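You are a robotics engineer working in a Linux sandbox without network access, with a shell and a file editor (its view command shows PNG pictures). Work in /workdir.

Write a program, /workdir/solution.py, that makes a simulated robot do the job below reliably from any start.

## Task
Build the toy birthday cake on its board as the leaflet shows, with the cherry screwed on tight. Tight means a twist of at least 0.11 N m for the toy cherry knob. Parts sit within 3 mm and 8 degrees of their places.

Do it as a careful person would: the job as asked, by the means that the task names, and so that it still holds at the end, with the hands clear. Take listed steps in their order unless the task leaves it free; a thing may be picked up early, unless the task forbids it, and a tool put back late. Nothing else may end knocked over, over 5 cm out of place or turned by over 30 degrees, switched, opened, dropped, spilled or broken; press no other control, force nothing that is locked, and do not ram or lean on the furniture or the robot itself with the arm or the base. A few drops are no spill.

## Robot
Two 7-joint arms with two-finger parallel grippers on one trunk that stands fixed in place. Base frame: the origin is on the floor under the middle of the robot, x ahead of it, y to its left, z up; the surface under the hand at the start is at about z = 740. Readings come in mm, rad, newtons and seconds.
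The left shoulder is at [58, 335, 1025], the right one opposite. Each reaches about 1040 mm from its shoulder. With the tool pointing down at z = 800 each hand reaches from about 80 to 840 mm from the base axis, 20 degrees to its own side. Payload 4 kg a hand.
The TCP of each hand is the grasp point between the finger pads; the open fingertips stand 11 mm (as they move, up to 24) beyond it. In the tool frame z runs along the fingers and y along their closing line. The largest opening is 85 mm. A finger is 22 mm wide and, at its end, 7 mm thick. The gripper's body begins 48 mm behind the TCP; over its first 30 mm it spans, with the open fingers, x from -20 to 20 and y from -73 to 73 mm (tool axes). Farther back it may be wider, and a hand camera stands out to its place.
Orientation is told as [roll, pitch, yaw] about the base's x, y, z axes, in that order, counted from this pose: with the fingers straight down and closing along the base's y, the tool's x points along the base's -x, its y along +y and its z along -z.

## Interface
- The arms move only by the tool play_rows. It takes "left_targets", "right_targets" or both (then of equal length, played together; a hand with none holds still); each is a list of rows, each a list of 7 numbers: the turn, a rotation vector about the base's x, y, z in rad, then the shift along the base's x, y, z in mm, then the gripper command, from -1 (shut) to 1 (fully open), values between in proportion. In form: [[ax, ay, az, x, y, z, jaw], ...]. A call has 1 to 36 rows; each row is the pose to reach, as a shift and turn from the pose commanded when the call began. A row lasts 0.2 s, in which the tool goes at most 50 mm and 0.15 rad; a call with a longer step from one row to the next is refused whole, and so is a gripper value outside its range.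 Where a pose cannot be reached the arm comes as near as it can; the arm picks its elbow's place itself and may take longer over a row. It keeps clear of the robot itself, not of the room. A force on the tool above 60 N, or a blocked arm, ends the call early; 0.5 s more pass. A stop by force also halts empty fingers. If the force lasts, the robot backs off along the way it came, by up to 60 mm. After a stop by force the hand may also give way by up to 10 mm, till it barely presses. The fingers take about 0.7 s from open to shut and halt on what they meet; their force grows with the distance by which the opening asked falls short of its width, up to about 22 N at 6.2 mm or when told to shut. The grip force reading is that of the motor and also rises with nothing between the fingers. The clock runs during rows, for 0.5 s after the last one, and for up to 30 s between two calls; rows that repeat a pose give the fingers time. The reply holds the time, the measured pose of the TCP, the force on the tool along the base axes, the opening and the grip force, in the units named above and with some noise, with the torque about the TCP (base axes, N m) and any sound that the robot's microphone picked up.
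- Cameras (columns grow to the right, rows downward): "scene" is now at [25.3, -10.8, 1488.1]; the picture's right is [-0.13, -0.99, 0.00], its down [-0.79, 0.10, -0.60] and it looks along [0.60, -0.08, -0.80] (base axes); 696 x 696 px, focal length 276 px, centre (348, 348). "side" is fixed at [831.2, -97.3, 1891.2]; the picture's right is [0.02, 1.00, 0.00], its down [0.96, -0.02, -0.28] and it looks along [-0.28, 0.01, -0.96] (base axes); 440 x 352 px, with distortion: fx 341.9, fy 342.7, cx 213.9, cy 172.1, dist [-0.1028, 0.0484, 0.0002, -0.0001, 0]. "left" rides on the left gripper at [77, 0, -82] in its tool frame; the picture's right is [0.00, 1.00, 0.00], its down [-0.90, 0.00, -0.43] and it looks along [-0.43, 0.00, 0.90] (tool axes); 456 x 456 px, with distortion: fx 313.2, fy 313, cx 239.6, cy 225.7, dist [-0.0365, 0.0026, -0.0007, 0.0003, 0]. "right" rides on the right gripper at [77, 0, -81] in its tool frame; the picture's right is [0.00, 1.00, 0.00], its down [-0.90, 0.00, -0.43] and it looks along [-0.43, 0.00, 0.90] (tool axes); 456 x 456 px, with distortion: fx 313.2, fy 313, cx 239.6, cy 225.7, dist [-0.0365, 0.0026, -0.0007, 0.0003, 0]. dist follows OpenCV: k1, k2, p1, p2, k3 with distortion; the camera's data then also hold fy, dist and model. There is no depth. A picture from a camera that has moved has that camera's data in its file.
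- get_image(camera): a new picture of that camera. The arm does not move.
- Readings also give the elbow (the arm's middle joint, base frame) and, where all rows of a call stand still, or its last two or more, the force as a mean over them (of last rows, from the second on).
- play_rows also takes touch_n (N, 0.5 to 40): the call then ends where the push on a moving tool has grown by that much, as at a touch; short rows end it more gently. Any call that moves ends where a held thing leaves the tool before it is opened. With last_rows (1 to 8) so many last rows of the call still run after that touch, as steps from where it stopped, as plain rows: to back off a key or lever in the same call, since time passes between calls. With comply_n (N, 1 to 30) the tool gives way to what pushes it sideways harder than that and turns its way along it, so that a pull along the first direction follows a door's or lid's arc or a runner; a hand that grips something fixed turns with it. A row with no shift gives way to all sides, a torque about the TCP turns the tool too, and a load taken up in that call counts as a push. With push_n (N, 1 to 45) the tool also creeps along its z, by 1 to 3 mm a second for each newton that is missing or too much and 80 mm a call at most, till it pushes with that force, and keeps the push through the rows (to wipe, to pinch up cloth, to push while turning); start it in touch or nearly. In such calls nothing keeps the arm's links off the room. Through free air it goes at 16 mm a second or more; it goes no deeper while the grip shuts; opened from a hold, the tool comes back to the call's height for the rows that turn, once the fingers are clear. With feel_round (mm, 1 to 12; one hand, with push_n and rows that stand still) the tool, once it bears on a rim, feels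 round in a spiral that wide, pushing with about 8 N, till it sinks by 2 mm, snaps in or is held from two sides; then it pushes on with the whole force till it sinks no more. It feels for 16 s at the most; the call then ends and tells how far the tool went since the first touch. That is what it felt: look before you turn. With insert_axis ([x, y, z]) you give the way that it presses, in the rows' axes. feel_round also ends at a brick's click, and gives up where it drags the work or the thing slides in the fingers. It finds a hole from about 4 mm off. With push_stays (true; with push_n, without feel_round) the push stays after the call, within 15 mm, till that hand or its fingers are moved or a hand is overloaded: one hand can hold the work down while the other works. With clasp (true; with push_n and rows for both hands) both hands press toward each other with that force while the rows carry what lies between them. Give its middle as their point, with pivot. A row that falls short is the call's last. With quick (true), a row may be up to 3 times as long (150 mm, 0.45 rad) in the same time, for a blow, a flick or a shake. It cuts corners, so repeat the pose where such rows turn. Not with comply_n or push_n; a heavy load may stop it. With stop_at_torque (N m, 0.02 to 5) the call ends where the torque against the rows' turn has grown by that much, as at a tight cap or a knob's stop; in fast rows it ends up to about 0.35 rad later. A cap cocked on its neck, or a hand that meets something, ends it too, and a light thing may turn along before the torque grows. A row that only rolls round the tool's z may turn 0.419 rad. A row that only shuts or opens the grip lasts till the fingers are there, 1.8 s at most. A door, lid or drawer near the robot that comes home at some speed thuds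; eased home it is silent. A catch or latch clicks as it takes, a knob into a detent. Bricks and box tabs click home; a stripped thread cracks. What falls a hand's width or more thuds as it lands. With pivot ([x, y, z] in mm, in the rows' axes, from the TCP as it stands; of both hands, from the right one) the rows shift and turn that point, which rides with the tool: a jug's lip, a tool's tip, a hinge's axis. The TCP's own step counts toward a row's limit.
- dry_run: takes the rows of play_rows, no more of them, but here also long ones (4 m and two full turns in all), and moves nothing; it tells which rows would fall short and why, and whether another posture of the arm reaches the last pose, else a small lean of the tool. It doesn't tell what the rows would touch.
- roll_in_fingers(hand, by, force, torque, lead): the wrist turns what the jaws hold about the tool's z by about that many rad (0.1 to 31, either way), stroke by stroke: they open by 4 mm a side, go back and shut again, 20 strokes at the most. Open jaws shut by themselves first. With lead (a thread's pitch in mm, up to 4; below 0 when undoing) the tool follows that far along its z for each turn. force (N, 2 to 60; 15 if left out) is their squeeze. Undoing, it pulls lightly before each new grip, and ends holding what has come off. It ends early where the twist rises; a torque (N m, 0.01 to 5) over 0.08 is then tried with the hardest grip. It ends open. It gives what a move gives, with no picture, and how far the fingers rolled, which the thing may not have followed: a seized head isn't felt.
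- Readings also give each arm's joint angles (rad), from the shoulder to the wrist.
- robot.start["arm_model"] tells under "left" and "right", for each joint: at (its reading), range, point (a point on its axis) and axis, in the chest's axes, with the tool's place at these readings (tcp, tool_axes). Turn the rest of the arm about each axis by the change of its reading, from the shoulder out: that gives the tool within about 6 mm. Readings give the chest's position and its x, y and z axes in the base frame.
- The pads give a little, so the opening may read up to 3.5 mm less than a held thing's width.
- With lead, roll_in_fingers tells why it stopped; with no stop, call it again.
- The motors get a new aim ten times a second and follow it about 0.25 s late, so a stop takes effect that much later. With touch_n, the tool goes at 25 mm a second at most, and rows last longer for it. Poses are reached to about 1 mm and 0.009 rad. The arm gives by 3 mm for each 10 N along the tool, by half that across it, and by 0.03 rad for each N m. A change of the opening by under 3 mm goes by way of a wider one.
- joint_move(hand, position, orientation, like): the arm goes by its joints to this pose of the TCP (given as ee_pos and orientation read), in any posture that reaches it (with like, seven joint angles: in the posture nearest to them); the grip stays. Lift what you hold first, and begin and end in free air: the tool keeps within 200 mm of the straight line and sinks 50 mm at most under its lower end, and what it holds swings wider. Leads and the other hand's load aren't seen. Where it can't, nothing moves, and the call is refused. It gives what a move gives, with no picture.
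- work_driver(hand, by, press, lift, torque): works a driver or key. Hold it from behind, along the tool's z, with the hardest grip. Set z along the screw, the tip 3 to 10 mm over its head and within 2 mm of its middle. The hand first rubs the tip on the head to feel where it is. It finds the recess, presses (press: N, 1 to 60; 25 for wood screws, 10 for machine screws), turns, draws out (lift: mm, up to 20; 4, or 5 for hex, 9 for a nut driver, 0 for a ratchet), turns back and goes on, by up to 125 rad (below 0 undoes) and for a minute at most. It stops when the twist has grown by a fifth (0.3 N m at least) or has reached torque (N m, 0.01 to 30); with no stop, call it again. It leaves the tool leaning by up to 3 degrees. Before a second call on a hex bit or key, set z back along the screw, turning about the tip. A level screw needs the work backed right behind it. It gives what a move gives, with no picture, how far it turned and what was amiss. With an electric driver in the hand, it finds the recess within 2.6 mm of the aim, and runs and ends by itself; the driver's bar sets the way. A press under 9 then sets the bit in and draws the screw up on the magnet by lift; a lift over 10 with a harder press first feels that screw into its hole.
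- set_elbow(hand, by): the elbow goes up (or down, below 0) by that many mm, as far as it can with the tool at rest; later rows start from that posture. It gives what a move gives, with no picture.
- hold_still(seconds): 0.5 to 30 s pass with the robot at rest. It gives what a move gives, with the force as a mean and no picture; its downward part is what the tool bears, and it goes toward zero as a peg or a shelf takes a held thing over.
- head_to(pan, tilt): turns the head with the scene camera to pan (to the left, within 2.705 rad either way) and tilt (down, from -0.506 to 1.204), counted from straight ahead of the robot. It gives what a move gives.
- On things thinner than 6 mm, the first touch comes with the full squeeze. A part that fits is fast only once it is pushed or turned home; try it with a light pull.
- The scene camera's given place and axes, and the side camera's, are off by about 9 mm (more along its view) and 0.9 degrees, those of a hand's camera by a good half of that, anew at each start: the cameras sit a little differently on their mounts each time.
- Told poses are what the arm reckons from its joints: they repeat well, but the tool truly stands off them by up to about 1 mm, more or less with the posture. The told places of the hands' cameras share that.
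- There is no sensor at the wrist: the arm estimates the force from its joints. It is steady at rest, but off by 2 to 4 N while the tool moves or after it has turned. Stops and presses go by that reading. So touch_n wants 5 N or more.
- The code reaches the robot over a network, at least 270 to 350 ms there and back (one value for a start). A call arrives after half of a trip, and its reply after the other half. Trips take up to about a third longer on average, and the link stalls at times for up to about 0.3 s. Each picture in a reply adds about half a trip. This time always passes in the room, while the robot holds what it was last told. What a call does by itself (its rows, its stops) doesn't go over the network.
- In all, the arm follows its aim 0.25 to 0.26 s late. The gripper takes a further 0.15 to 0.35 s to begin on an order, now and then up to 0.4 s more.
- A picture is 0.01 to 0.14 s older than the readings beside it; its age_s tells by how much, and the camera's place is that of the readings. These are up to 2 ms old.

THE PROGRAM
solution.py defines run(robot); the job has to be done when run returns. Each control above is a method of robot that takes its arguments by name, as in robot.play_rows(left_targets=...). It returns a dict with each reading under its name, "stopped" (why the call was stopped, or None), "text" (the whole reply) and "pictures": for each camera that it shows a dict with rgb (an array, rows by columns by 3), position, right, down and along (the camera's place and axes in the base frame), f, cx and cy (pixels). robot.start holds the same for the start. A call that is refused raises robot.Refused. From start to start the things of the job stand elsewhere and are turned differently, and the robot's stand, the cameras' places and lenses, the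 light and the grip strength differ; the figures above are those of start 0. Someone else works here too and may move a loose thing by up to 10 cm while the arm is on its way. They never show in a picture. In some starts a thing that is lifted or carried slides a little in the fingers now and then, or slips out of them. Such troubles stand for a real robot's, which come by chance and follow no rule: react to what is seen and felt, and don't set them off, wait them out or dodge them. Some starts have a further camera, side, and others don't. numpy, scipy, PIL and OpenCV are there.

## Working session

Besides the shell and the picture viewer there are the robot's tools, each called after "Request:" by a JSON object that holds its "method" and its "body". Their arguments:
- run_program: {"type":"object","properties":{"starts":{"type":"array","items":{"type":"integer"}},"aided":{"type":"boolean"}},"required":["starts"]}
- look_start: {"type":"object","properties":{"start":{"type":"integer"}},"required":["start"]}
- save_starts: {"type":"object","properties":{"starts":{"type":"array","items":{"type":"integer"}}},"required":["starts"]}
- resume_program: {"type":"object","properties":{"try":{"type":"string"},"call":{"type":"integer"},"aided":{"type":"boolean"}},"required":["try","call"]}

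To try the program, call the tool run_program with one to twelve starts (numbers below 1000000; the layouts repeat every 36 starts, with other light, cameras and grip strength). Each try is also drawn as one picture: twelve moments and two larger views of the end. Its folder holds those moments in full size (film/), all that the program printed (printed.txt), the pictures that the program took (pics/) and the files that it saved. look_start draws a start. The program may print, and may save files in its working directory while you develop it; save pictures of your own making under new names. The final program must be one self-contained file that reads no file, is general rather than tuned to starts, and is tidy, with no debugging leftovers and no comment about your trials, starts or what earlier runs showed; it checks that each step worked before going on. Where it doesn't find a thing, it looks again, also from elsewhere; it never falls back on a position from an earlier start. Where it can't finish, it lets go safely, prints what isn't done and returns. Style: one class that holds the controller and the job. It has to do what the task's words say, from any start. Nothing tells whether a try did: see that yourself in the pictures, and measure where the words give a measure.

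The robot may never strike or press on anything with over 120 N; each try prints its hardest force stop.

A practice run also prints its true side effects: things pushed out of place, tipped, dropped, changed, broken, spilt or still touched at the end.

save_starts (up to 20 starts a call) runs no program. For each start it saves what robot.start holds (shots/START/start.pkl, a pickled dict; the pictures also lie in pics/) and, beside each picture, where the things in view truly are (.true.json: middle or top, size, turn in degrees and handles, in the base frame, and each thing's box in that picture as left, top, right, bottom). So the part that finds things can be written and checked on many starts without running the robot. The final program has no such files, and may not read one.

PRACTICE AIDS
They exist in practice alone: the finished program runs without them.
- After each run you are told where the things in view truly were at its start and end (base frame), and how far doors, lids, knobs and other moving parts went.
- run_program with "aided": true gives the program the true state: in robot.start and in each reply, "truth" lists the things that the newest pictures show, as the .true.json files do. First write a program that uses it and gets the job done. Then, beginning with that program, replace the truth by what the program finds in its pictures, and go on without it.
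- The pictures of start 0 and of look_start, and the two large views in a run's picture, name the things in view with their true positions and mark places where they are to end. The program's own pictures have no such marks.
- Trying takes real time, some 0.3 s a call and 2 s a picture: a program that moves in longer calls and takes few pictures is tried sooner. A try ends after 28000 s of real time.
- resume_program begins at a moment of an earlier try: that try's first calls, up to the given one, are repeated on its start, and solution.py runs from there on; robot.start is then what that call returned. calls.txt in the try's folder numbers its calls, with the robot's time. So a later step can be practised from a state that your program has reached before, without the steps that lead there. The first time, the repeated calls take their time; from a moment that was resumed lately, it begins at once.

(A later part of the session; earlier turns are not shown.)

```bash
cd /workdir; sed -n 351,700p src/d_job.py
```

```text
    def install(self, part):
        log("=====", part.name, self.reading["clock"])  # dbg
        dbg_state(self)  # dbg
        for _ in range(12):
            if part.pose is None:
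                self.search(part)
            if self.at_home(part):
                part.placed = part.kind.shape is not CHERRY or self.screw(part)
                if part.placed:
                    return
                self.lose(part)
                self.refind_board()
                continue
            taking, stopover = self.plan(part)
            if not self.take(part, taking):
                continue
            if stopover is not None:
                self.put_aside(stopover)
            elif self.insert(part):
                self.check_seat(part, taking.hand)
        raise RuntimeError(f"a {part.name} could not be made fast in its place")

    def free_spots(self, part):
        """A few spots with room round them where both hands can work."""
        spots = self.bare[(self.bare[:, 0] > 370) & (self.bare[:, 0] < 640)]
        room = cKDTree(self.obstacles(part)[:, :2]).query(spots[:, :2])[0]
        worth, chosen = np.minimum(room, 85) - 0.07 * abs(spots[:, 1]), []
        for spot in spots[np.argsort(-worth)[:400]]:
            if len(chosen) < 4 and all(norm(spot - other) > 90 for other in chosen):
                chosen.append(np.r_[spot[:2], self.table])
        return chosen

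    def plan(self, part):
        """How to take a part, and where to put it for a new grasp if no one grasp will do."""
        kind, obstacles = part.kind, self.obstacles(part)
        takings = grasps(kind, part.pose, self.floor(part), obstacles, False)
        for taking, miss in product(takings, part.misses):
            taking.cost += 5 * (taking.grip is miss.grip and abs(taking.tool[:, 1] @ miss.tool[:, 1]) > 0.8)
        settings = grasps(kind, self.goal(part), self.table, obstacles, True)
        plans = [(*cheapest(takings, settings), None)]
        for rest in kind.rests[:1] if lean_of(part.pose) < 45 * DEG else kind.rests:
            # A part that stands on its pin falls over easily.
            bother = 12 if kind.entry == PIN and not lean_of(rest) else 6
            if min(plans, key=first)[0] < bother + (1 if lean_of(part.pose) < 45 * DEG else 6):
                continue
            yaws = np.arange(0, 6.28 if lean_of(rest) else kind.step or DEG, 40 * DEG)
            for spot, yaw in product(self.free_spots(part), yaws):
                stopover = spin(yaw, spot) @ rest
                there = grasps(kind, stopover, self.table, obstacles, False)
                cost, taking = cheapest(takings, there)
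                onward = min(cheapest(there, settings)[0], 16 * lean_of(rest) or np.inf)
                plans.append((cost + bother + onward, taking, stopover))
        cost, taking, stopover = min(plans, key=first)
        if cost == np.inf:
            raise RuntimeError(f"a {part.name} lies out of reach")
        log("  plan %.1f (direct %.1f)" % (cost, plans[0][0]), taking.key[:2], round(taking.key[2] / DEG), part.pose[:3, 3], "pick %.1f" % taking.cost, "" if stopover is None else ("RELAY", stopover[:3, 3], round(lean_of(stopover) / DEG)))  # dbg
        return taking, stopover

    def floor(self, part):
        """The height of what a loose part lies on."""
        return max(self.table, apply(part.pose, part.kind.cloud)[:, 2].min() - 1)

    def hover(self, hand, T):
        """The lowest pose over T at which the jaws can open wide for a look."""
        obstacles = near(self.obstacles(), T[:3, 3], 250)
        ways = [within_reach(hand, nudged(T, lift * approach_of(T))) for lift in range(50, 160, 15)]
        return next((P for P in ways if hand_clearance(P, FULL_GAP, obstacles) > 10), ways[-1])

    def take(self, part, taking):
        """Looks at a part afresh, grips it and lifts it. True if it is in the hand."""
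        hand, width, planned = taking.hand, taking.grip.width, part.pose
        self.travel(hand, self.hover(hand, taking.tool), FULL_GAP)
        if not self.confirm(part, self.look(hand)):
            return False
        T = part.pose @ inv(planned) @ taking.tool
        T = raised(T, max(self.floor(part) + 1.5 - pad_bottom(T, width), 0))
        above = nudged(T, 50 * approach_of(T))
        self.opening[hand] = width + ROUND_PART
        self.play(hand, [self.aim[hand]] + glide(hand, self.aim[hand], above, 20))
        if self.move(hand, T, 5, touch_n=8) or norm((self.tool(hand) - T)[:3, 3]) < 3.5:
            self.set_jaws(hand, width - SQUEEZE)
            if -(5 if taking.grip.places else 7) < self.gap(hand) - width < 3:
                held = inv(self.tool(hand)) @ part.pose
                held[1, 3] = (inv(T) @ part.pose)[1, 3]
                self.hold = Record(hand=hand, part=part, width=width, pose=held)
                self.play(hand, glide(hand, self.aim[hand], raised(self.aim[hand], 18), 6)
                          + glide(hand, raised(self.aim[hand], 18), raised(T, 50), 16))
                return self.still_held()
            self.set_jaws(hand, width + ROUND_PART)
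        log("  MISSED")  # dbg
        part.misses.append(taking)
        self.move(hand, above)
        self.lose(part)
        return False

    def still_held(self):
        """False, and the part is given up for lost, once the jaws have closed on nothing."""
        hold = self.hold
        if hold and self.reading["stopped"]:
            self.reading = self.robot.hold_still(seconds=0.5)
        if hold and self.gap(hold.hand) < hold.width - 9:
            hold.part.pose, self.hold = self.tool(hold.hand) @ hold.pose, None
            log("  DROPPED")  # dbg
            self.lose(hold.part)
        return self.hold is not None

    def gauge_hold(self, view):
        """Updates from a view how the part sits in the fingers. False if that is left in doubt."""
        hold = self.hold
        shape, T = hold.part.kind.shape, view.tool @ hold.pose
        grip = view.tool @ pose((0, 0, fingertip(hold.width) - 8))
        grip[:3, 2] = approach_of(grip)
        grip[:3, 0] = np.cross(grip[:3, 1], grip[:3, 2])
        firm = fit([view], shape, T, doubts(0.8, 0.3, 0.2, 0, 0.3, 1), grip=grip)
        moves, guesses = lattice((6, 0, 16), 0.7), []
        for pitch in np.arange(-30, 31, 5) * DEG:
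            turned = nudged(T, turn=pitch * grip[:3, 1], about=grip[:3, 3])
            fits = slide(view, outline(view, shape, turned, held=True), moves @ grip[:3, :3].T)
            fits *= 1 - 0.04 * abs(moves[:, 0]) - 0.2 * abs(pitch)
            guesses.append((fits.max(), nudged(turned, grip[:3, :3] @ moves[fits.argmax()])))
        starts = [firm.pose] + [guess for _, guess in sorted(guesses, key=first)[-3:]]
        slipped = max((fit([view], shape, start, doubts(0.5, 0.3, 3, 0, 3, 1), grip=grip) for start in starts),
                      key=lambda found: found.support)
        found = slipped if slipped.support > firm.support + (0.06 if shape is SLICE else 0.15) else firm
        log("  hold", view.name, *["%.2f %s %.1f" % (f.support, (inv(grip) @ f.pose @ inv(T) @ grip)[:3, 3].round(1), turn_between(T, f.pose) @ grip[:3, 1] / DEG) for f in (firm, slipped)], "SLIPPED" * (found is slipped))  # dbg
        dbg_draw(view, "hold", hold.part, T, (shape, found.pose), (PLATE + PEGS, self.board))  # dbg
        hold.pose = inv(view.tool) @ found.pose
        if shape is SLICE and found.support > SURE and upside_down([view], hold.part.kind, found.pose):
            log("  NOTE upside down")  # dbg
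            hold.pose = hold.pose @ TURNED_OVER
        if shape is CHERRY:
            # One view of a ball does not tell a slide downward from one sideways.
            return norm(middle_of(hold.part.kind, found.pose - T)) < 2.5
        return shape is not SLICE or found.support > 0.45

    # ------------------------------------------------------------ setting a part

    def goal(self, part, board=None):
        """Where a part belongs: its seat, centred on the part that it goes onto."""
        T = (self.board if board is None else board) @ part.seat
        if part.host is not None:
            T[:2, 3] = part.host.pose[:2, 3]
        return T

    def alike(self, goal):
        """The tool poses that bring the held part to a goal, or to a pose that looks the same."""
        step = (self.hold.part.kind.step or 7.5 * DEG) if lean_of(goal) < 45 * DEG else 2 * np.pi
        return [goal @ spin(yaw) @ inv(self.hold.pose) for yaw in np.arange(0, 6.28, step)]

    def nearest(self, goal):
        return min(self.alike(goal), key=lambda T: norm(turn_between(T, self.aim[self.hold.hand])))

    def setting(self, goal, lift):
        """(cost, tool pose) of the best way to bring the held part to a goal."""
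        hold, obstacles = self.hold, near(self.obstacles(), goal[:3, 3], 230)
        roll = posture(hold.hand, self.aim[hold.hand])[6]
        return min(((effort(hold.hand, T, hold.width + LET_GO, lift, obstacles)
                     + 0.15 * abs(posture(hold.hand, T)[6] - roll)
                     + 100 * (hand_bottom(T, hold.width) < self.table + 3), T)
                    for T in self.alike(goal)), key=first)

    def let_go(self):
        hand, part = self.hold.hand, self.hold.part
        part.pose, opening, self.hold = self.tool(hand) @ self.hold.pose, self.hold.width + LET_GO, None
        self.set_jaws(hand, opening)

    def put_aside(self, goal=None):
        """Sets the held part down on the table: at the goal, or else at the best free spot."""
        hand, part = self.hold.hand, self.hold.part
        goals = [goal] if goal is not None else [
            spin(yaw * DEG, spot) @ rest
            for spot in self.free_spots(part) for yaw in range(0, 360, 45) for rest in part.kind.rests]
        ways = [(*self.setting(goal, 30), lean_of(goal)) for goal in goals]
        _, T, _ = min(ways, key=lambda way: way[0] + 10 * way[2])
        self.travel(hand, raised(T, 30))
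        if not self.still_held():
            return
        grasp = self.hold.pose
        self.gauge_hold(self.look(hand))
        T = T @ grasp @ inv(self.hold.pose)
        self.move(hand, raised(T, 20))
        if not self.move(hand, T, 4, touch_n=6):
            self.move(hand, raised(self.aim[hand], -min(2.5, self.aim[hand][2, 3] - T[2, 3])), 2, touching=True)
        if self.still_held():
            self.let_go()
            self.move(hand, nudged(self.aim[hand], 50 * approach_of(T)))

    def line_up(self, part):
        """Brings the held part over its place and looks. The tool pose that seats it, or None."""
        hand, lift = self.hold.hand, part.kind.entry + 18
        for attempt in range(4):
            cost, T = self.setting(self.goal(part), lift)
            log("  setting %.1f" % cost)  # dbg
            if cost > 45:
                break
            self.travel(hand, raised(T, lift))
            if not self.still_held():
                return None
            view = self.look(hand)
            if not self.gauge_hold(view):
                break
            board = self.board_in(view)
            if board is None and attempt == 0:
                self.refind_board()
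                if not self.still_held():
                    return None
                continue
            if part.host is not None:
                self.refit(part.host, view)
            T = self.nearest(self.goal(part, board))
            if apart(T, view.tool) < 6 and norm(turn_between(T, view.tool)) < 6 * DEG:
                return T
        self.put_aside()
        return None

    def refit(self, part, view):
        """Updates the pose of a part in the cake, within the play that it has there."""
        found = fit([view], part.kind.shape, part.pose, doubts(0.4, 0.4, 0, 0, 0, 1.5),
                    self.known(part), (4, 3, 2, 2))
        log("  host sup %.2f seen %.2f" % (found.support, found.seen), (found.pose - self.board @ part.seat)[:3, 3])  # dbg
        if found.support > 0.35 and apart(found.pose, self.board @ part.seat) < 2.5:
            part.pose = found.pose

    def insert(self, part):
        """Lowers the held part into its place. True once it is let go there."""
        for _ in range(3 if part.kind.entry == PIN else 2):
            T = self.line_up(part)
            if T is not None and self.feel_in(raised(T, THREAD) if part.kind.shape is CHERRY else T):
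                self.let_go()
                return True
            if self.still_held():
                self.refind_board()
            if not self.still_held():
                return False
        self.put_aside()
        if part.pose is not None:
            self.lose(part)
        return False

    def feel_in(self, T):
        """Lowers the tool to T. Where the held part snags, tries round the spot where it got deepest."""
        hand, entry = self.hold.hand, self.hold.part.kind.entry
        axes = np.array([unit(np.cross(T[:3, 1], UP)), T[:3, 1]])
        centre, deepest, left, tried = np.zeros(2), np.inf, entry, []
        while len(tried) < 11:
            offsets = [at for at in centre + FEELING if all(norm(at - other) > 0.6 for other in tried)]
            if not offsets:
                break
            tried.append(offsets[0])
            goal = nudged(T, offsets[0] @ axes)
            start = raised(goal, 4 + (left if norm(offsets[0] - centre) < 2 else max(left, entry)))
            free = raised(self.aim[hand], max(start[2, 3] - self.aim[hand][2, 3], 0))
            self.play(hand, glide(hand, self.aim[hand], free, 8) + glide(hand, free, start, 8))
            for force in (7, 12):
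                if self.move(hand, raised(goal, 1), 3, touch_n=force, touching=True) or not self.still_held():
                    break
            left = self.tool(hand)[2, 3] - T[2, 3]
            log("  left %.1f" % left, "SNAG" * int(left >= 4), offsets[0])  # dbg
            if not self.still_held():
                return False
            if left < (7 if entry == PIN else 4):
                self.move(hand, raised(goal, max(left - 3.5, -1)), 2, touching=True)
                return True
            if left < deepest - 0.5:
                centre, deepest = offsets[0], left
        self.move(hand, raised(self.aim[hand], max(entry + 12 - left, 5)), 8)
        return False

    def at_home(self, part):
        off, loose = inv(self.goal(part)) @ part.pose, THREAD * (part.kind.shape is CHERRY)
        return (norm(off[:2, 3]) < 3 and -3 < off[2, 3] < 3 + loose and lean_of(off) < 6 * DEG
                and abs(wrap(yaw_of(off), part.kind.step or DEG)) < 7 * DEG)

    def home_sighting(self, views, part):
        """How well the views show a part in its place; the cherry may be anywhere on its thread."""
        heights = np.linspace(0, THREAD, 4) if part.kind.shape is CHERRY else [0]
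        return max((sighting(views, part.kind, raised(self.goal(part), z), doubts(0.7, 0.7, 0.1, 0, 0, 2),
                             self.known(part)) for z in heights), key=lambda found: found.support)

    def check_seat(self, part, hand):
        """Looks at a part that was let go, and gives it up for lost unless it plainly sits in its place."""
        self.move(hand, self.hover(hand, self.aim[hand]))
        self.set_jaws(hand, FULL_GAP)
        view, goal = self.look(hand), self.goal(part)
        home = self.home_sighting([view], part)
        free = max((sighting([view], part.kind, raised(goal, z), doubts(2, 2, 4, 4, 4, 4), self.known(part))
                    for z in (0, 6, 12)), key=lambda found: found.support)
        log("  seated", view.name, *["sup %.2f bel %.2f seen %.2f %s lean %.1f |" % (f.support, f.likeness, f.seen, (f.pose - goal)[:3, 3].round(1), lean_of(f.pose) / DEG) for f in (home, free)])  # dbg
        dbg_draw(view, "seated", part, goal, (part.kind.shape, home.pose))  # dbg
        part.pose = home.pose
        if home.likeness < max(SURE, 0.62 * free.support) or not self.at_home(part):
            self.lose(part)

    # ------------------------------------------------------------ the cherry

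    def screw(self, cherry):
        """Rolls the cherry down the stud. True once it is down and has stopped a hard twist three times."""
        width, goal = cherry.kind.grips[0].width, self.goal(cherry)
        over = {hand: tool_pose(apply(goal, (4.5 + fingertip(width)) * UP), bearing(hand, goal[:3, 3]) + np.pi)
                for hand in SIDE}
        hand = min(SIDE, key=lambda hand: strain(hand, over[hand]) + (hand != self.working))
        self.travel(hand, raised(over[hand], 45), width + ROUND_PART)
        turns, stops = 0.0, 0
        for _ in range(20):
            if not self.move(hand, over[hand], 10):
                return False
            if stops == 3:
                return self.ease_back(cherry, hand, turns)
            self.reading = self.robot.roll_in_fingers(hand=hand, by=2 * np.pi, lead=PITCH,
                                                      torque=TIGHT * (2.5 if turns < 8 else 1.6))
            rolled, why = self.reading["fingers rolled"], str(self.reading["stopped"])
            turns += rolled / (2 * np.pi)
            stops = (stops * (rolled < 0.5) + 1) * ("twist" in why)
            self.aim[hand] = self.tool(hand)
            log("  rolled", self.reading["clock"], rolled, self.reading["strokes"], why, (self.aim[hand] - over[hand])[:3, 3])  # dbg
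            wrist = self.reading[hand + "_joint angles"][6]
            if abs(wrist) > 1.5:
                self.play(hand, [nudged(self.aim[hand], turn=SIDE[hand] * wrist / 2 * UP)])
            if "nothing" in why:
                break
        self.set_jaws(hand, width + ROUND_PART)
        return False

    def ease_back(self, cherry, hand, turns):
        """Turns cherry and core back from the end of the core's play. True if the cherry is fully down."""
        width, goal = cherry.kind.grips[0].width, self.goal(cherry)
        self.set_jaws(hand, width - SQUEEZE)
        self.move(hand, nudged(self.aim[hand], turn=4.5 * DEG * UP), touching=True)
        self.set_jaws(hand, width + ROUND_PART)
        view = self.look(hand)
        found = max((fit([view], CHERRY, raised(goal, z), doubts(0.4, 0.4, 3, 0, 0, 0), grip=goal)
                     for z in (0, 3, THREAD)), key=lambda found: found.support)
        log("  cherry", view.name, "sup %.2f" % found.support, (found.pose - goal)[:3, 3])  # dbg
        dbg_draw(view, "cherry", cherry, goal, (CHERRY, found.pose))  # dbg
        cherry.pose = goal
        return min(found.pose[2, 3] - goal[2, 3], THREAD + 2 - PITCH * turns) < 3


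def run(robot):
    CakeBuilder(robot).run()
```

```bash
cd /workdir; cat src/b_vision.py
```

```text
# ---------------------------------------------------------------- pictures

def view_of(picture, gap=None):
    """A picture with its camera and its edges. gap: the opening of the hand that carries it."""
    told = pose(picture["position"])
    axes = np.array([picture["right"], picture["down"], picture["along"]]).T
    told[:3, :3] = Rotation.from_matrix(axes).as_matrix()
    rgb = np.asarray(picture["rgb"], np.float32)
    view = Record(
        told=told, camera=told, tool=told @ inv(MOUNT), gap=gap, size=np.array(rgb.shape[1::-1]),
        focal=np.array([picture["f"], picture.get("fy", picture["f"])]),
        centre=np.array([picture["cx"], picture["cy"]]), lens=picture.get("dist", [0] * 5),
        rgb=cv2.GaussianBlur(rgb, (0, 0), 0.8), tone=cv2.GaussianBlur(np.sqrt(rgb + 10), (0, 0), 0.7),
        hand=np.zeros(rgb.shape[:2], bool))
    down, right = np.gradient(view.tone, axis=(0, 1))
    slopes = np.array([norm(np.float32(np.cos(a)) * right + np.float32(np.sin(a)) * down, axis=2)
                       for a in np.arange(8) * np.pi / 8])
    view.faint = 0.08 + 2 * float(np.median(slopes[0]))
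    along = np.maximum(slopes - np.roll(slopes, 4, 0), 0) / (slopes + 2 * view.faint)
    view.edges = ndimage.gaussian_filter(along, (0, 1, 1))
    return view


def mount(view, fix):
    """Sets a hand camera's view right by how that camera truly sits."""
    view.camera = view.told @ fix
    view.hand = grown(silhouette(view, finger_shapes(view.gap), view.tool), 3)
    return view


def project(view, points):
    local = (np.asarray(points) - view.camera[:3, 3]) @ view.camera[:3, :3]
    x, y = (local[..., k] / np.maximum(local[..., 2], 1) for k in (0, 1))
    k1, k2, p1, p2, k3 = view.lens
    r = np.minimum(x * x + y * y, 3)
    gain = 1 + r * (k1 + r * (k2 + r * k3)) + 2 * (p1 * y + p2 * x) * (r < 3)
    return np.stack([x * gain + p2 * r, y * gain + p1 * r], -1) * view.focal + view.centre


def at_height(view, pixel, z):
    """Where the ray through a pixel meets a level plane."""
    flat = (np.asarray(pixel) - view.centre) / view.focal
    ray = view.camera[:3, :3] @ np.r_[flat * (1 - view.lens[0] * (flat @ flat)), 1]
    return view.camera[:3, 3] + ray * (z - view.camera[2, 3]) / min(ray[2], -1e-3)


def scale_at(view, point):
    """Pixels to the mm at a point."""
    return view.focal[0] / max((point - view.camera[:3, 3]) @ view.camera[:3, 2], 1)


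def in_frame(view, pixels):
    return ((pixels > 2) & (pixels < view.size - 3)).all(-1)


def read(image, pixels):
    at = np.clip(np.round(pixels), 0, np.array(image.shape[1::-1]) - 1).astype(int)
    return image[at[..., 1], at[..., 0]]


def in_sight(view, pixels):
    return in_frame(view, pixels) & ~read(view.hand, pixels)


def grown(mask, pixels):
    disc = cv2.getStructuringElement(cv2.MORPH_ELLIPSE, (2 * pixels + 1,) * 2)
    return cv2.dilate(mask.astype(np.uint8), disc) > 0


def silhouette(view, shape, T):
    mask = np.zeros(view.hand.shape, np.uint8)
    for body in shape:
        pixels = np.clip(np.round(project(view, apply(T, body.corners))), -9000, 9000)
        cv2.fillConvexPoly(mask, cv2.convexHull(pixels.astype(np.int32)), 1)
    return mask > 0


def covered_by(view, things):
    return np.any([silhouette(view, shape, T) for shape, T in things], 0)


def hidden(body, points, eye):
    """Which points a convex body hides from the eye, all in the body's frame."""
    middle = body.corners.mean(0)
    near = np.flatnonzero(norm(np.cross(unit(points - eye), middle - eye), axis=1)
                          < norm(body.corners - middle, axis=1).max() * body.opaque)
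    start = points[near] @ body.normals.T - body.offsets + 0.15
    end = eye @ body.normals.T - body.offsets + 0.15
    cut = start / np.where(abs(start - end) < 1e-9, 1e-9, start - end)
    enters = np.where(start > 0, np.where(end >= 0, 2, cut), 0).max(1)
    leaves = np.where((end > 0) & (start <= 0), cut, 1).min(1)
    return np.isin(np.arange(len(points)), near[enters < leaves])


def outline(view, shape, T, others=(), held=False):
    """The edges of a shape that show in a view. others: the (shape, pose) pairs that may hide it."""
    eye = apply(inv(T), view.camera[:3, 3])
    points, steps = [], []
    for body in shape:
        facing = (body.faces * (eye - body.points)).sum(2) > 0
        shown = np.flatnonzero((facing[0] != facing[1]) | (body.crease & facing[0]))
        for other in shape:
            if other is not body and other.opaque:
                shown = shown[~hidden(other, body.points[shown], eye)]
        points.append(apply(T, body.points[shown]))
        steps.append(body.steps[shown] @ T[:3, :3].T)
    points, steps = np.concatenate(points), np.concatenate(steps)
    pixels = project(view, points)
    run = project(view, points + steps) - pixels
    lengths = norm(run, axis=1)
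    shown = in_frame(view, pixels) if held else in_sight(view, pixels)
    for other, place in others:
        back = inv(place)
        for body in other:
            shown[shown] = ~hidden(body, apply(back, points[shown]), apply(back, view.camera[:3, 3]))
    return Record(points=points[shown], pixels=pixels[shown], lengths=lengths[shown],
                  normals=unit(run[shown])[:, ::-1] * (1, -1),
                  share=lengths[shown].sum() / max(lengths.sum(), 1e-9))


def lattice(reaches, step):
    axes = [np.arange(-(reach // step), reach // step + 1) * step for reach in reaches]
    return np.stack(np.meshgrid(*axes, indexing="ij"), -1).reshape(-1, len(axes))


def thinned(line, most):
    """Some points of an outline, with the directions of their edges and their shares of its length."""
    some = slice(None, None, 1 + len(line.points) // most)
    normals, lengths = line.normals[some], line.lengths[some]
    ways = np.round(np.arctan2(normals[:, 1], normals[:, 0]) * 8 / np.pi).astype(int) % 8
    return line.points[some], ways, lengths / max(lengths.sum(), 1)


def slide(view, line, shifts):
    """For each shift, how well it lays an outline on the picture's edges."""
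    points, ways, shares = thinned(line, 130)
    at = np.clip(project(view, points + shifts[:, None]) + 0.5, 0, view.size - 1).astype(int)
    return view.edges[ways, at[..., 1], at[..., 0]] @ shares


def slid(view, shape, T, reach, others=()):
    """(how well, pose): a pose shifted level, by up to reach, to where it suits the edges best."""
    shifts = lattice((reach, reach, 0), 2 / scale_at(view, T[:3, 3]))
    fits = slide(view, outline(view, shape, T, others), shifts)
    return fits.max(), nudged(T, shifts[fits.argmax()])


def match(view, line, reach):
    """Adds to an outline how far the nearest edge lies from each point and how plain it is."""
    across = np.arange(-reach - 0.5, reach + 0.6, 0.5)
    spots = (line.pixels[:, None] + line.normals[:, None] * across[:, None]).astype(np.float32)
    beside = (line.normals[:, None, ::-1] * (1, -1)).astype(np.float32)
    tones = sum(cv2.remap(view.tone, spots + k * beside, None, cv2.INTER_CUBIC,
                          borderMode=cv2.BORDER_REPLICATE) for k in (-1, 0, 1)) / 3
    slope = norm(tones[:, 2:] - tones[:, :-2], axis=2)
    before, here, after, across = slope[:, :-2], slope[:, 1:-1], slope[:, 2:], across[2:-2]
    peaks = np.where((here >= before) & (here > after), here, 0)
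    best = np.arange(len(spots)), (np.sqrt(peaks) * np.exp(-2 * (across / reach) ** 2)).argmax(1)
    bend = np.minimum(before[best] - 2 * here[best] + after[best], -1e-6)
    line.misses = across[best[1]] + np.clip((before[best] - after[best]) / bend / 4, -0.25, 0.25)
    line.plain = peaks[best] ** 2 / (peaks[best] ** 2 + view.faint ** 2)
    line.weights = line.plain * np.minimum(line.lengths / 3, 1) / (1 + (4 * line.misses / reach) ** 2)
    moved = project(view, line.points[:, None] + 0.01 * np.eye(3)) - line.pixels[:, None]
    line.pull = (moved * line.normals[:, None]).sum(2) / 0.01
    return line


def levers(line, frame):
    """How each matched point answers to the six small moves along and about a frame's axes."""
    arms = line.points - frame[:3, 3]
    return np.c_[line.pull @ frame[:3, :3], np.cross(arms, line.pull) @ frame[:3, :3]]


def doubts(x, y, z, roll, pitch, yaw):
    """How far, in mm and degrees, a fit may be expected to move a pose."""
    return np.array([x, y, z, roll * DEG, pitch * DEG, yaw * DEG]) + 1e-5


def fit(views, shape, T, doubt, others=(), reaches=(5, 4, 3, 2, 2), grip=None):
    """Moves a pose onto the pictures' edges. The doubt counts in base axes, or in a grip's frame.

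    Gives the pose, the views that show it with their weights, the largest share of its outline
    that one of them shows, and the share of the outline that lies on edges.
    """
    total = np.zeros(6)
    for reach in reaches:
        lines = [(view, outline(view, shape, T, others, held=grip is not None)) for view in views]
        lines = [(view, match(view, line, reach)) for view, line in lines if len(line.points) >= 10]
        if not lines:
            return Record(pose=T, views=[], seen=0.0, support=0.0)
        frame = pose(T[:3, 3]) if grip is None else grip
        J = np.concatenate([levers(line, frame) for _, line in lines])
        weights, misses = np.concatenate([(line.weights, line.misses) for _, line in lines], 1)
        step = np.linalg.solve(J.T * weights @ J + np.diag(doubt ** -2),
                               J.T @ (weights * misses) - total / doubt ** 2)
        total += step
        T = frame @ pose(step[:3], step[3:]) @ inv(frame) @ T
    found = Record(pose=T, views=[], weights=[], seen=max(line.share for _, line in lines))
    supports = []
    for view, line in lines:
        scale = scale_at(view, T[:3, 3])
        left = (line.misses - levers(line, frame) @ step) / (0.7 + 0.3 * scale)
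        supports.append(np.average(line.plain * np.exp(-left ** 4), weights=line.lengths))
        found.views.append(view)
        found.weights.append(line.share ** 2 * scale * abs(unit(T[:3, 3] - view.camera[:3, 3])[2]))
    found.support = float(np.average(supports, weights=found.weights))
    return found


def turned_to(views, board, marks):
    """The board's pose, turned so that the marks on it lie on edges."""
    return max((board @ spin(yaw) for yaw in np.arange(-30, 30) * DEG), key=lambda T: sum(
        slide(view, outline(view, marks, T), np.zeros((1, 3)))[0] for view in views))


def rough_mount(views):
    """The shift of a hand camera on its mount that lays the pads' outlines on edges."""
    fix = np.eye(4)
    for reaches, step in (((18, 18, 28), 1.4), ((2, 2, 3), 0.5)):
        shifts, fits = lattice(reaches, step), 0
        for view in views:
            view.camera = view.told @ fix
            line = outline(view, pads(view.gap), view.tool, held=True)
            fits = fits + slide(view, line, -shifts @ view.told[:3, :3].T)
        fix = fix @ pose(shifts[fits.argmax()])
    return fix


def calibrate(views, board):
    """How a hand camera truly sits on its mount, and the board's pose.

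    The views show the board and the open fingers, the first of them from straight above.
    """
    fix = rough_mount(views)
    mount(views[0], fix)
    for reach, heights in ((50, (0,)), (8, range(-12, 13, 2))):
        _, board = max((slid(views[0], PLATE, raised(board, z), reach) for z in heights), key=first)
    loose = doubts(2, 2, 2, 1, 1, 1)
    shape = PLATE
    for turn in range(7):
        if turn == 3:
            shape, board = PLATE + PEGS, turned_to(views, board, PEGS)
        stiffness, push = np.diag(np.r_[doubts(5, 5, 5, 0, 0, 2), 2 * loose] ** -2), np.zeros(12)
        for view in views:
            mount(view, fix)
            for form, T, own, grip in ((shape, board, slid(view, PLATE, board, 10 - turn)[1], None),
                                       (pads(view.gap), view.tool, view.tool, view.tool)):
                own = fit([view], form, own, loose, reaches=(4, 3, 2, 2), grip=grip).pose
                line = match(view, outline(view, form, own, held=grip is not None), 2)
                offsets = line.pixels - project(view, apply(T @ inv(own), line.points))
                J = np.c_[levers(line, board) * (grip is None), -levers(line, view.camera)]
                stiffness += J.T * line.weights @ J
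                push += J.T @ (line.weights * (line.misses + (offsets * line.normals).sum(1)))
        step = np.linalg.solve(stiffness, push)
        board, fix = board @ pose(step[:3], step[3:6]), fix @ pose(step[6:9], step[9:])
    support = min(fit([mount(view, fix)], PLATE, board, doubts(0, 0, 0, 0, 0, 0), reaches=(2,)).support
                  for view in views)
    return Record(fix=fix, board=board, support=support)


# ---------------------------------------------------------------- colours

def tints(rgb):
    """Red and blue against green, as logarithms."""
    logs = np.log(rgb + 8)
    return logs[..., ::2] - logs[..., 1:2]


def table_tint(views, board):
    """The table's tint as one camera sees it."""
    spots = board[:3, 3] + lattice((250, 400, 0), 10) - (100, 0, 0)
    spots = spots[norm(spots - board[:3, 3], axis=1) > BOARD_RADIUS + 25]
    pixels = [project(view, spots) for view in views]
    return np.median(np.concatenate([tints(read(view.rgb, at[in_sight(view, at)]))
                                     for view, at in zip(views, pixels)]), 0)


def paint(view, table):
    """Tells of each pixel how far it has each colour, judged by the table's tint and brightness."""
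    redder, bluer = np.moveaxis(tints(view.rgb) - table, 2, 0)
    blown = view.rgb[..., :2].min(2) > 247
    plain = (redder < 0.11) & (redder > -0.25) & (abs(bluer) < 0.3) & ~blown & ~view.hand
    light, weight = np.log(view.rgb + 8), plain.astype(np.float32) + 1e-3
    light -= (cv2.GaussianBlur(light * weight[..., None], (0, 0), 18)
              / cv2.GaussianBlur(weight, (0, 0), 18)[..., None])
    balanced = view.rgb * np.exp(0.3 * (table[0] - table[1]) * np.array([-1, 0, 1]))
    red, _, blue = np.moveaxis(balanced - balanced[..., 1:2], 2, 0) / (balanced.max(2) + 4)
    hue, depth = np.arctan2(blue, red) / DEG, np.hypot(blue, red)
    dark = light[..., 0] < -0.05
    reddish = (hue > -14) & (hue < 70) & (depth > np.where(dark, 0.68, 0.13))
    pinkness = expit((hue - 6.5) / 2.5 - np.maximum(depth - 0.58, 0) / 0.04)
    colours = {
        "red": reddish * (1 - pinkness),
        "pink": reddish * pinkness,
        "blue": (blue > 0.04) & (blue - red > 0.14),
        "yellow": (hue > -125) & (hue < -35) & (depth > 0.2) & ~plain,
        "white": ((redder > 0.08) | blown) & (light[..., 1] > 0.03) & (depth < 0.3),
        "brown": ((redder > 0.11) & dark) | (light[..., 1] < -1.2)}
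    colours["table"] = plain & (sum(colours.values()) == 0)
    view.colours = {name: mask * ~view.hand for name, mask in colours.items()}
    return view


# ---------------------------------------------------------------- finding parts

DOUBTFUL, SURE, CERTAIN = 0.3, 0.5, 0.75
FIXED = doubts(0, 0, 0, 0, 0, 0)


def middle_of(kind, T):
    return apply(T, kind.middle)


def colour_of(view, kind, upright):
    """How far each pixel has a part's colour. A pink slice is yellow below its icing."""
    sponge = kind is KINDS["pink slice"] and not upright
    return view.colours[kind.colour] + float(sponge) * view.colours["yellow"]


def sighting(views, kind, T, doubt, others=(), reaches=(4, 3, 2, 2)):
    """A part's fit, with the belief (0 to 1) that its edges and colours give in it."""
    views = [view for view in views if in_frame(view, project(view, middle_of(kind, T)))]
    found = fit(views, kind.shape, T, doubt, others, reaches)
    found.kind, shares = kind, []
    found.belief = found.likeness = found.empty = 0.0
    for view in found.views:
        scale, table = scale_at(view, T[:3, 3]), view.colours["table"]
        inside = silhouette(view, kind.shape[:1], found.pose)
        around = grown(inside, int(2 + 4 * scale)) & ~grown(inside, int(1 + 2 * scale))
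        shares.append([image[mask].sum() / max((mask & ~view.hand).sum(), 1) for image, mask in (
            (table, inside), (table, around), (view.colours[kind.colour], inside),
            (colour_of(view, kind, lean_of(T) < 30 * DEG), inside))])
    if shares:
        found.empty, clear, own, coloured = np.average(shares, 0, found.weights)
        if lean_of(T) < 150 * DEG:
            coloured = min(coloured, 5 * own)
        if kind.shape is CANDLE:
            coloured, clear = 4 * coloured, 1
        found.likeness = found.support * (1 - found.empty) * min(1, coloured / 0.6) ** 0.4
        found.belief = found.likeness * min(1, clear / 0.35)
    return found


def resting_doubt(kind, T):
    if lean_of(T) > 45 * DEG and kind.shape is not SLICE:
        return doubts(3, 3, 1.5, 3, 3, 4)
    return doubts(3, 3, 1 if kind.shape is CANDLE else 0.15, 0, 0, 4 * (kind.step > 0))


def blobs(view, mask, table, least, most):
    """(pixel, radius in pixels) of a mask's round spots whose radii lie between so many mm."""
    room = cv2.distanceTransform(mask.astype(np.uint8), cv2.DIST_L2, 5)
    smooth = cv2.GaussianBlur(room, (0, 0), 2)
    peaks = np.argwhere((smooth == ndimage.maximum_filter(smooth, 7)) & (room > 2))[:, ::-1]
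    spots = []
    for pixel in peaks[np.argsort(-read(room, peaks))]:
        if all(norm(pixel - other) > 1.2 * radius for other, radius in spots):
            spots.append((pixel, read(room, pixel)))
    return [(pixel, radius) for pixel, radius in spots
            if least < radius / scale_at(view, at_height(view, pixel, table + 15)) < most]


def candidates(view, kind, table, others, lying):
    """Sightings in one view that may be parts of this kind, apart from the things known."""
    unknown = ~view.hand & ~grown(covered_by(view, others), 2)
    coloured = colour_of(view, kind, not lying) * unknown
    rests = [raised(T, table) for T in (kind.rests if lying else kind.rests[:1])]
    if kind.shape is CANDLE:
        spots = blobs(view, grown(ndimage.uniform_filter(coloured * 1.0, 3) > 0.3, 5), table, 1, 22)
        rests[0] = raised(rests[0], RACK_FLOOR)
    else:
        girth = min(kind.radius, 26)
        spots = blobs(view, ~grown(~grown(~view.colours["table"] & unknown, 4), 4), table,
                      0.55 * girth, 1.35 * girth + 6)
    for (pixel, radius), rest in product(spots, rests):
        spot = at_height(view, pixel, middle_of(kind, rest)[2])
        steepness = unit(view.camera[:3, 3] - spot)[2]
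        if (WORK_X[0] < spot[0] < WORK_X[1] and abs(spot[1]) < WORK_Y and steepness > 0.45
                and read(coloured, pixel + lattice((0.7, 0.7), 0.1) * radius).mean() > 0.05):
            period = kind.step if lean_of(rest) < 45 * DEG else 2 * np.pi
            turned = [spin(yaw) @ rest for yaw in np.arange(0, period + 1e-3, 7.5 * DEG)]
            reach = 24 if kind.shape is CANDLE else 6 + kind.height / 8 + kind.radius / 8
            _, T = max((slid(view, kind.shape, nudged(T, spot - middle_of(kind, T)), reach)
                        for T in turned), key=first)
            found = sighting([view], kind, T, resting_doubt(kind, T), others)
            if found.seen > 0.5 and found.belief > 0.2:
                yield found


def coincide(a, b):
    way = middle_of(a.kind, a.pose) - middle_of(b.kind, b.pose)
    return norm(way[:2]) < 8 + min(a.kind.radius, 20) + min(b.kind.radius, 20)


def find_parts(views, names, table, others, lying):
    """A sighting, or None, for each name: together, the reading of the views that is most believed."""
    sightings = []
    for name in dict.fromkeys(names):
        kind, tried = KINDS[name], []
        singles = [found for view in views
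                   for found in candidates(view, kind, table, others, lying or kind.shape is BERRY)]
        for T in (found.pose for found in sorted(singles, key=lambda found: -found.belief)):
            if all(abs(apply(T, kind.cloud) - apply(A, kind.cloud)).max() > 3 for A in tried):
                tried.append(T)
                sightings.append(sighting(views, kind, T, resting_doubt(kind, T), others))
    spots = []
    for found in sorted(sightings, key=lambda found: -found.belief):
        spot = next((spot for spot in spots if coincide(found, spot[0])), [])
        spots += [] if spot else [spot]
        spot.append(found)
    nothing = Record(belief=DOUBTFUL)
    choices = [[next((found for found in spot if found.kind is KINDS[name]), nothing)
                for spot in spots + [[]] * len(names)] for name in names]
    _, columns = linear_sum_assignment([[-found.belief ** 2 for found in row] for row in choices])
    return [None if row[k] is nothing else row[k] for row, k in zip(choices, columns)]


def unexplained(view, things):
    """A copy of a view in which the edges of the things known are faded."""
    drawn = np.zeros(view.edges.shape, bool)
    for shape, T in things:
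        points, ways, _ = thinned(outline(view, shape, T, things), 5000)
        columns, rows = np.round(project(view, points)).astype(int).T
        drawn[ways, rows, columns] = True
    drawn = ndimage.maximum_filter(drawn, (3, 7, 7), mode="wrap")
    return Record(**{**vars(view), "edges": view.edges * np.where(drawn, np.float32(0.25), 1)})


def attitudes(kind, step):
    """Turns, about a step apart, over the ways in which a part may have come to lie."""
    for lean in np.arange(0, (91 if kind.shape is SLICE else 127) * DEG, step):
        for way in np.linspace(0, 2 * np.pi, int(2 * np.pi * np.sin(lean) / step) + 1, endpoint=False):
            for yaw in np.arange(0, kind.step or DEG, step):
                yield spin(way) @ pose(turn=(0, lean, 0)) @ spin(yaw)


def tumbled_poses(views, kind, centre, shifts, step):
    """A few poses, shifted so from a centre, in which a part best suits all the views together."""
    spots = centre + shifts
    colour = np.mean([read(np.minimum(4 * ndimage.uniform_filter(colour_of(view, kind, False), 11), 1),
                           project(view, spots)) for view in views], 0)
    spots, weights = spots[colour > 0.45], np.sqrt(colour[colour > 0.45])
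    if not len(spots):
        return []
    tables, matches, chosen = [], [], []
    for view in views:
        depths = (np.r_[[centre], spots] - view.camera[:3, 3]) @ view.camera[:3, 2]
        zooms, zoom = np.unique(np.round(depths[0] / depths[1:] * 16) / 16, return_inverse=True)
        pixels = np.clip(2 * np.round(project(view, spots) / 2), 0, view.size - 1).astype(int)
        cells, cell = np.unique(np.c_[pixels @ (1, view.size[0]), zoom], axis=0, return_inverse=True)
        tables.append((view, zooms[:, None, None], cells, cell.ravel()))
    for turned in attitudes(kind, step):
        T, fits = nudged(turned, centre - middle_of(kind, turned)), 0
        for view, zooms, cells, cell in tables:
            points, ways, shares = thinned(outline(view, kind.shape, T, held=True), 70)
            offsets = np.round(zooms * (project(view, points) - project(view, centre))).astype(int)
            at = offsets @ (1, view.size[0]) + ways * view.hand.size
            fits = fits + (view.edges.take(cells[:, :1] + at[cells[:, 1]], mode="clip") @ shares)[cell]
        best = np.argmax(fits * weights)
        matches.append((fits[best] * weights[best], spots[best], nudged(T, spots[best] - centre)))
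    for _, spot, T in sorted(matches, key=first, reverse=True):
        if len(chosen) < 24 and sum(norm(spot - other) < 20 for other, _ in chosen) < 8:
            chosen.append((spot, T))
    return [T for _, T in chosen]


def find_tumbled(views, kind, centre, table, others):
    """The best sighting, or None, of a part that may lie at any height and in any attitude."""
    fresh, best = [unexplained(view, others) for view in views], None
    for shifts, step in ((lattice((140, 140, 54), 3), 18 * DEG), (lattice((12, 12, 16), 2), 11.25 * DEG)):
        for T in tumbled_poses(fresh, kind, centre, shifts, step):
            T = T @ TURNED_OVER if kind.shape is SLICE and upside_down(views, kind, T) else T
            found = sighting(views, kind, T, doubts(3, 3, 3, 6, 6, 6), others, (5, 4, 3, 3, 2, 2))
            possible = apply(found.pose, kind.cloud)[:, 2].min() > table - 5 and all(
                norm(middle_of(kind, A - found.pose)) > (25 if shape is SLICE else 7)
                for shape, A in others if shape is kind.shape)
            shown = found.seen > 0.5 and len(found.views) > 1
            if possible and shown and (not best or found.likeness > best.likeness):
                best = found
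        if not best or best.likeness > CERTAIN:
            break
        centre = middle_of(kind, best.pose)
    return best


def upside_down(views, kind, T):
    """Whether a slice's pink icing, or its cream stripe, shows its top where this pose has its foot."""
    foot = np.split(SLICE[0].corners, 2)[0]
    sides, normals = (foot + np.roll(foot, -1, 0)) / 2, SLICE[0].normals[:-2]
    marks, images = sides + STRIPE * UP, [view.tone[..., 2] / 4 for view in views]
    if kind.colour == "pink":
        marks = np.r_[sides + (TIER - 4) * UP, circle(14, TIER, 6)]
        normals, images = np.r_[normals, [UP] * 6], [view.colours["pink"] - view.colours["yellow"] for view in views]
    lead = T[2, 2] / 2
    for (view, image), (sign, way) in product(zip(views, images), ((1, T), (-1, T @ TURNED_OVER))):
        points = apply(way, marks)
        facing = (normals @ way[:3, :3].T * unit(view.camera[:3, 3] - points)).sum(1)
        pixels = project(view, points[facing * scale_at(view, T[:3, 3]) > 0.5])
        lead += sign * read(image, pixels[in_frame(view, pixels)]).sum()
    upside_down.last = np.round(lead, 1)  # dbg
    return lead < 0
```

```bash
cd /workdir; cat dbg.py; cat build.sh; cat drops.json; cat tplan.py; cat ev.sh; cat ed.py; cat m.py
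```

```text
import pickle as _pickle, time as _time
np.set_printoptions(suppress=True, precision=1, linewidth=200)
_D = Record(log=None, n=0, states=0, t=_time.time())
def log(*a):
    if _D.log is None: _D.log = open('log.txt', 'w')
    print(*a, file=_D.log, flush=True)
def dbg_move(s, hand, n, options):
    r = s.reading; aim, tool = s.aim[hand], s.tool(hand)
    extra = [x for x in r['text'].split('\n') if not x.startswith(('left_', 'right_', 'clock', 'chest', 'head', 'left joints', 'right joints', 'stops so far'))]
    log('      .', r['clock'], hand[0], n, aim[:3, 3], 'e', (tool - aim)[:3, 3], 'F', np.array(r[hand + '_ft_force']), 'Tz', r[hand + '_ft_torque'][2], 'gap', r[hand + '_finger_gap'], 'f', r[hand + '_finger_force'], *options.values(), *['>> ' + x[:100] for x in extra])
def dbg_view(s, hand):
    p = s.robot.get_image(camera=hand)["pictures"][hand]
    v = view_of(p, s.gap(hand)); _D.n += 1; v.name = 'p%d' % _D.n
    log('      pic', v.name, hand, s.gap(hand))
    return v
def dbg_draw(v, tag, part, guess, *items):
    _D.fits = getattr(_D, 'fits', []) + [(int(v.name[1:]), tag, part.name, guess, items[0][1], _D.states - 1)]
    _pickle.dump(_D.fits, open('fits.pkl', 'wb'))
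    im = cv2.resize((255 * (np.clip(v.tone ** 2 - 10, 0, 255) / 255) ** .7).astype('u1')[..., ::-1], None, fx=2, fy=2, interpolation=cv2.INTER_CUBIC)
    for sh, T in items:
        for p in outline(v, sh, T, held=True).pixels: cv2.circle(im, tuple(int(x) for x in (p + .5) * 2), 2, (0, 255, 0), -1)
    cv2.imwrite(v.name + '.jpg', im)
def dbg_state(s):
    _D.states += 1
    log('      state', _D.states, 'wall %d cpu %d' % (_time.time() - _D.t, _time.process_time()))
    idx = lambda p: [i for i, q in enumerate(s.parts) if q is p][0]
    d = {k: v for k, v in vars(s).items() if k not in ('robot', 'reading', 'parts', 'hold')}
    d['parts'] = [(p.pose, p.placed) for p in s.parts]; d['clock'] = s.reading['clock']
    _D.all = getattr(_D, 'all', []) + [_pickle.loads(_pickle.dumps(d))]
    for o in _D.all[1:]: o['clutter'], o['bare'] = _D.all[0]['clutter'], _D.all[0]['bare']
    _pickle.dump(_D.all, open('states.pkl', 'wb'))

def _resume(s):
    import os, json
    if s.reading['clock'] < 1: return False
    run = open('/workdir/resume.txt').read().strip()
    d = min(_pickle.load(open(f'/workdir/runs/{run}/states.pkl', 'rb')), key=lambda d: abs(d['clock'] - s.reading['clock']))
    for p, (T, placed) in zip(s.parts, d.pop('parts')): p.pose, p.placed = T, placed
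    d.pop('clock'); vars(s).update(d); s.aim = {h: s.tool(h) for h in SIDE}; dbg_state(s)
    return True
_survey = CakeBuilder.survey
CakeBuilder.survey = lambda s: _resume(s) or _survey(s)

import os as _os, json as _json
_line_up = CakeBuilder.line_up
def _dropping(s, part):
    if not hasattr(_D, 'drops'):
        _D.rng = np.random.default_rng(int(abs(s.fix['left'][:3, 3]).sum() * 1e4) + int(_time.time()))
        cfg = _json.load(open('/workdir/drops.json')) if _os.path.exists('/workdir/drops.json') else {'p': [0] * 19, 'r': [0, 1]}
        _D.cfg = cfg; _D.drops = {i for i in range(19) if _D.rng.random() < cfg['p'][i]}
    i = [k for k, q in enumerate(s.parts) if q is part][0]
    if i in _D.drops:
        _D.drops.discard(i); hand = s.hold.hand; lift = part.kind.entry + 18
        T = raised(s.setting(s.goal(part), lift)[1], lift); path = s.route(hand, T); r = _D.rng.uniform(*_D.cfg['r'])
        path = [P for P in path if apart(P, T) > r] or path[:1]
        s.play(hand, glide(hand, s.aim[hand], path[0], 25) + path)
        if s.still_held():
            w = s.hold.width; s.set_jaws(hand, w + 4); s.set_jaws(hand, w - 13)
            log('  NOTE emulated drop at %d mm' % apart(path[-1], T), (s.tool(hand) @ s.hold.pose)[:3, 3])
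        if not s.still_held(): return None
    return _line_up(s, part)
CakeBuilder.line_up = _dropping
def dbg_guard():
    _D.rev = (_D.states, getattr(_D, 'rev', (0, 0))[1] * (getattr(_D, 'rev', (0, 0))[0] == _D.states) + 1)
    if _D.rev[1] > 4: raise RuntimeError('debug guard')
#!/bin/bash
cd /workdir
if [ "$1" = final ]; then cat src/*.py | grep -v '# dbg$' > solution.py; else cat src/*.py dbg.py > solution.py; fi
python3 -c "import solution" && wc -l solution.py
{"p": [1, 1, 1, 1, 1, 1, 1, 1, 1, 1, 1, 1, 1, 1, 1, 1, 1, 1, 1], "r": [0, 130]}from dev import *
import time
last=[]
def log(*a): last[:]=a
import dev; dev.log=log
rng=np.random.default_rng(int(sys.argv[1]))
for k in map(int,sys.argv[2:]):
    s=builder('013_start6',k+1); part=s.next_part()
    for ri,rest in enumerate(part.kind.rests):
        out=[]
        for n in range(6):
            obs=s.obstacles(part); tree=cKDTree(obs)
            for _ in range(500):
                a=rng.uniform(0,6.28)
                if n<4: r,z=rng.uniform(135,260),0
                elif n==4: r,z=98,30.5
                else: r,z=45,66
                T=spin(rng.uniform(0,6.28))@rest; m=middle_of(part.kind,T)*(1,1,0)
                T=nudged(T,s.board[:3,3]+[r*np.cos(a),r*np.sin(a),z]-m)
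                if n>=4 or tree.query(apply(T,part.kind.cloud))[0].min()>5 and T[0,3]<770: break
            part.pose=T; t=time.time()
            try: s.plan(part); out.append('%s%s'%(last[0].split()[1],'R%d'%last[-1][2] if last[-1] else ''))
            except RuntimeError: out.append('FAIL(%d,%d)'%tuple(T[:2,3]))
        print(part.name,ri,round(lean_of(rest)/DEG),*out,'t%.0f'%(time.time()-t),flush=True)
#!/bin/bash
# notable events of runs
for d in runs/$1*; do echo "## $d $(tail -1 $d/printed.txt | cut -c1-60)"; awk '/^=====/{p=$2" "$NF; next} /SNAG|SLIPPED|LOST|MISSED|RELAY|heard|astray False|NONE|out of reach|NOTE|force stop/{ if(p){print " "p; p=""}; l=$0; sub(/^ +\. /,"  ",l); sub(/ e \[.*f [0-9.]+/,"",l); print substr(l,1,150)}' $d/log.txt | awk '/SNAG/{s=s" "$2; next} {if(s){print "  SNAG"s; s=""}; print} END{if(s)print "  SNAG"s}'; done
import re
def sub(f,a,b,n=1):
    s=open('/workdir/src/'+f).read(); assert s.count(a)>=1,('missing',a); assert n==0 or s.count(a)==n,('count',s.count(a),a); open('/workdir/src/'+f,'w').write(s.replace(a,b))
def fn(f,name,new):
    s=open('/workdir/src/'+f).read()
    m=re.search(r'^( *)def '+name+r'\(',s,re.M); assert m,name
    ind=len(m.group(1)); e=re.compile(r'\n+(?=^ {0,%d}[^ \n])|\n*\Z'%ind,re.M).search(s,s.index('\n',m.end()))
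    new=new.strip('\n')
    open('/workdir/src/'+f,'w').write(s[:m.start()]+(new+s[e.start():] if new else s[e.end():]))
import sys,cv2,numpy as np,os,glob
run=sys.argv[1]; cols=int(sys.argv[2]); size=int(sys.argv[3]); d=glob.glob(f'/workdir/runs/{run}*')[0]
fs=[f for f in sorted(glob.glob(d+'/pics/*.png'),key=lambda f:int(f.split('/')[-1].split('_')[0])) if '/000_' not in f and 'scene' not in f]
n=open(d+'/log.txt').read().count(' pic p'); fs=fs[-n:]
ims=[]
for k in sys.argv[4:]:
    raw=k.endswith('r'); k=k.strip('r')
    f=f'{d}/p{k}.jpg'; im=cv2.imread(f if os.path.exists(f) and not raw else fs[int(k)-1]); im=cv2.resize(im,(size,size),interpolation=cv2.INTER_AREA)
    cv2.putText(im,k,(5,22),0,.8,(255,255,0),2); ims.append(im)
while len(ims)%cols: ims.append(ims[0]*0)
cv2.imwrite('/workdir/v/a.png',np.vstack([np.hstack(ims[i:i+cols]) for i in range(0,len(ims),cols)]))
```

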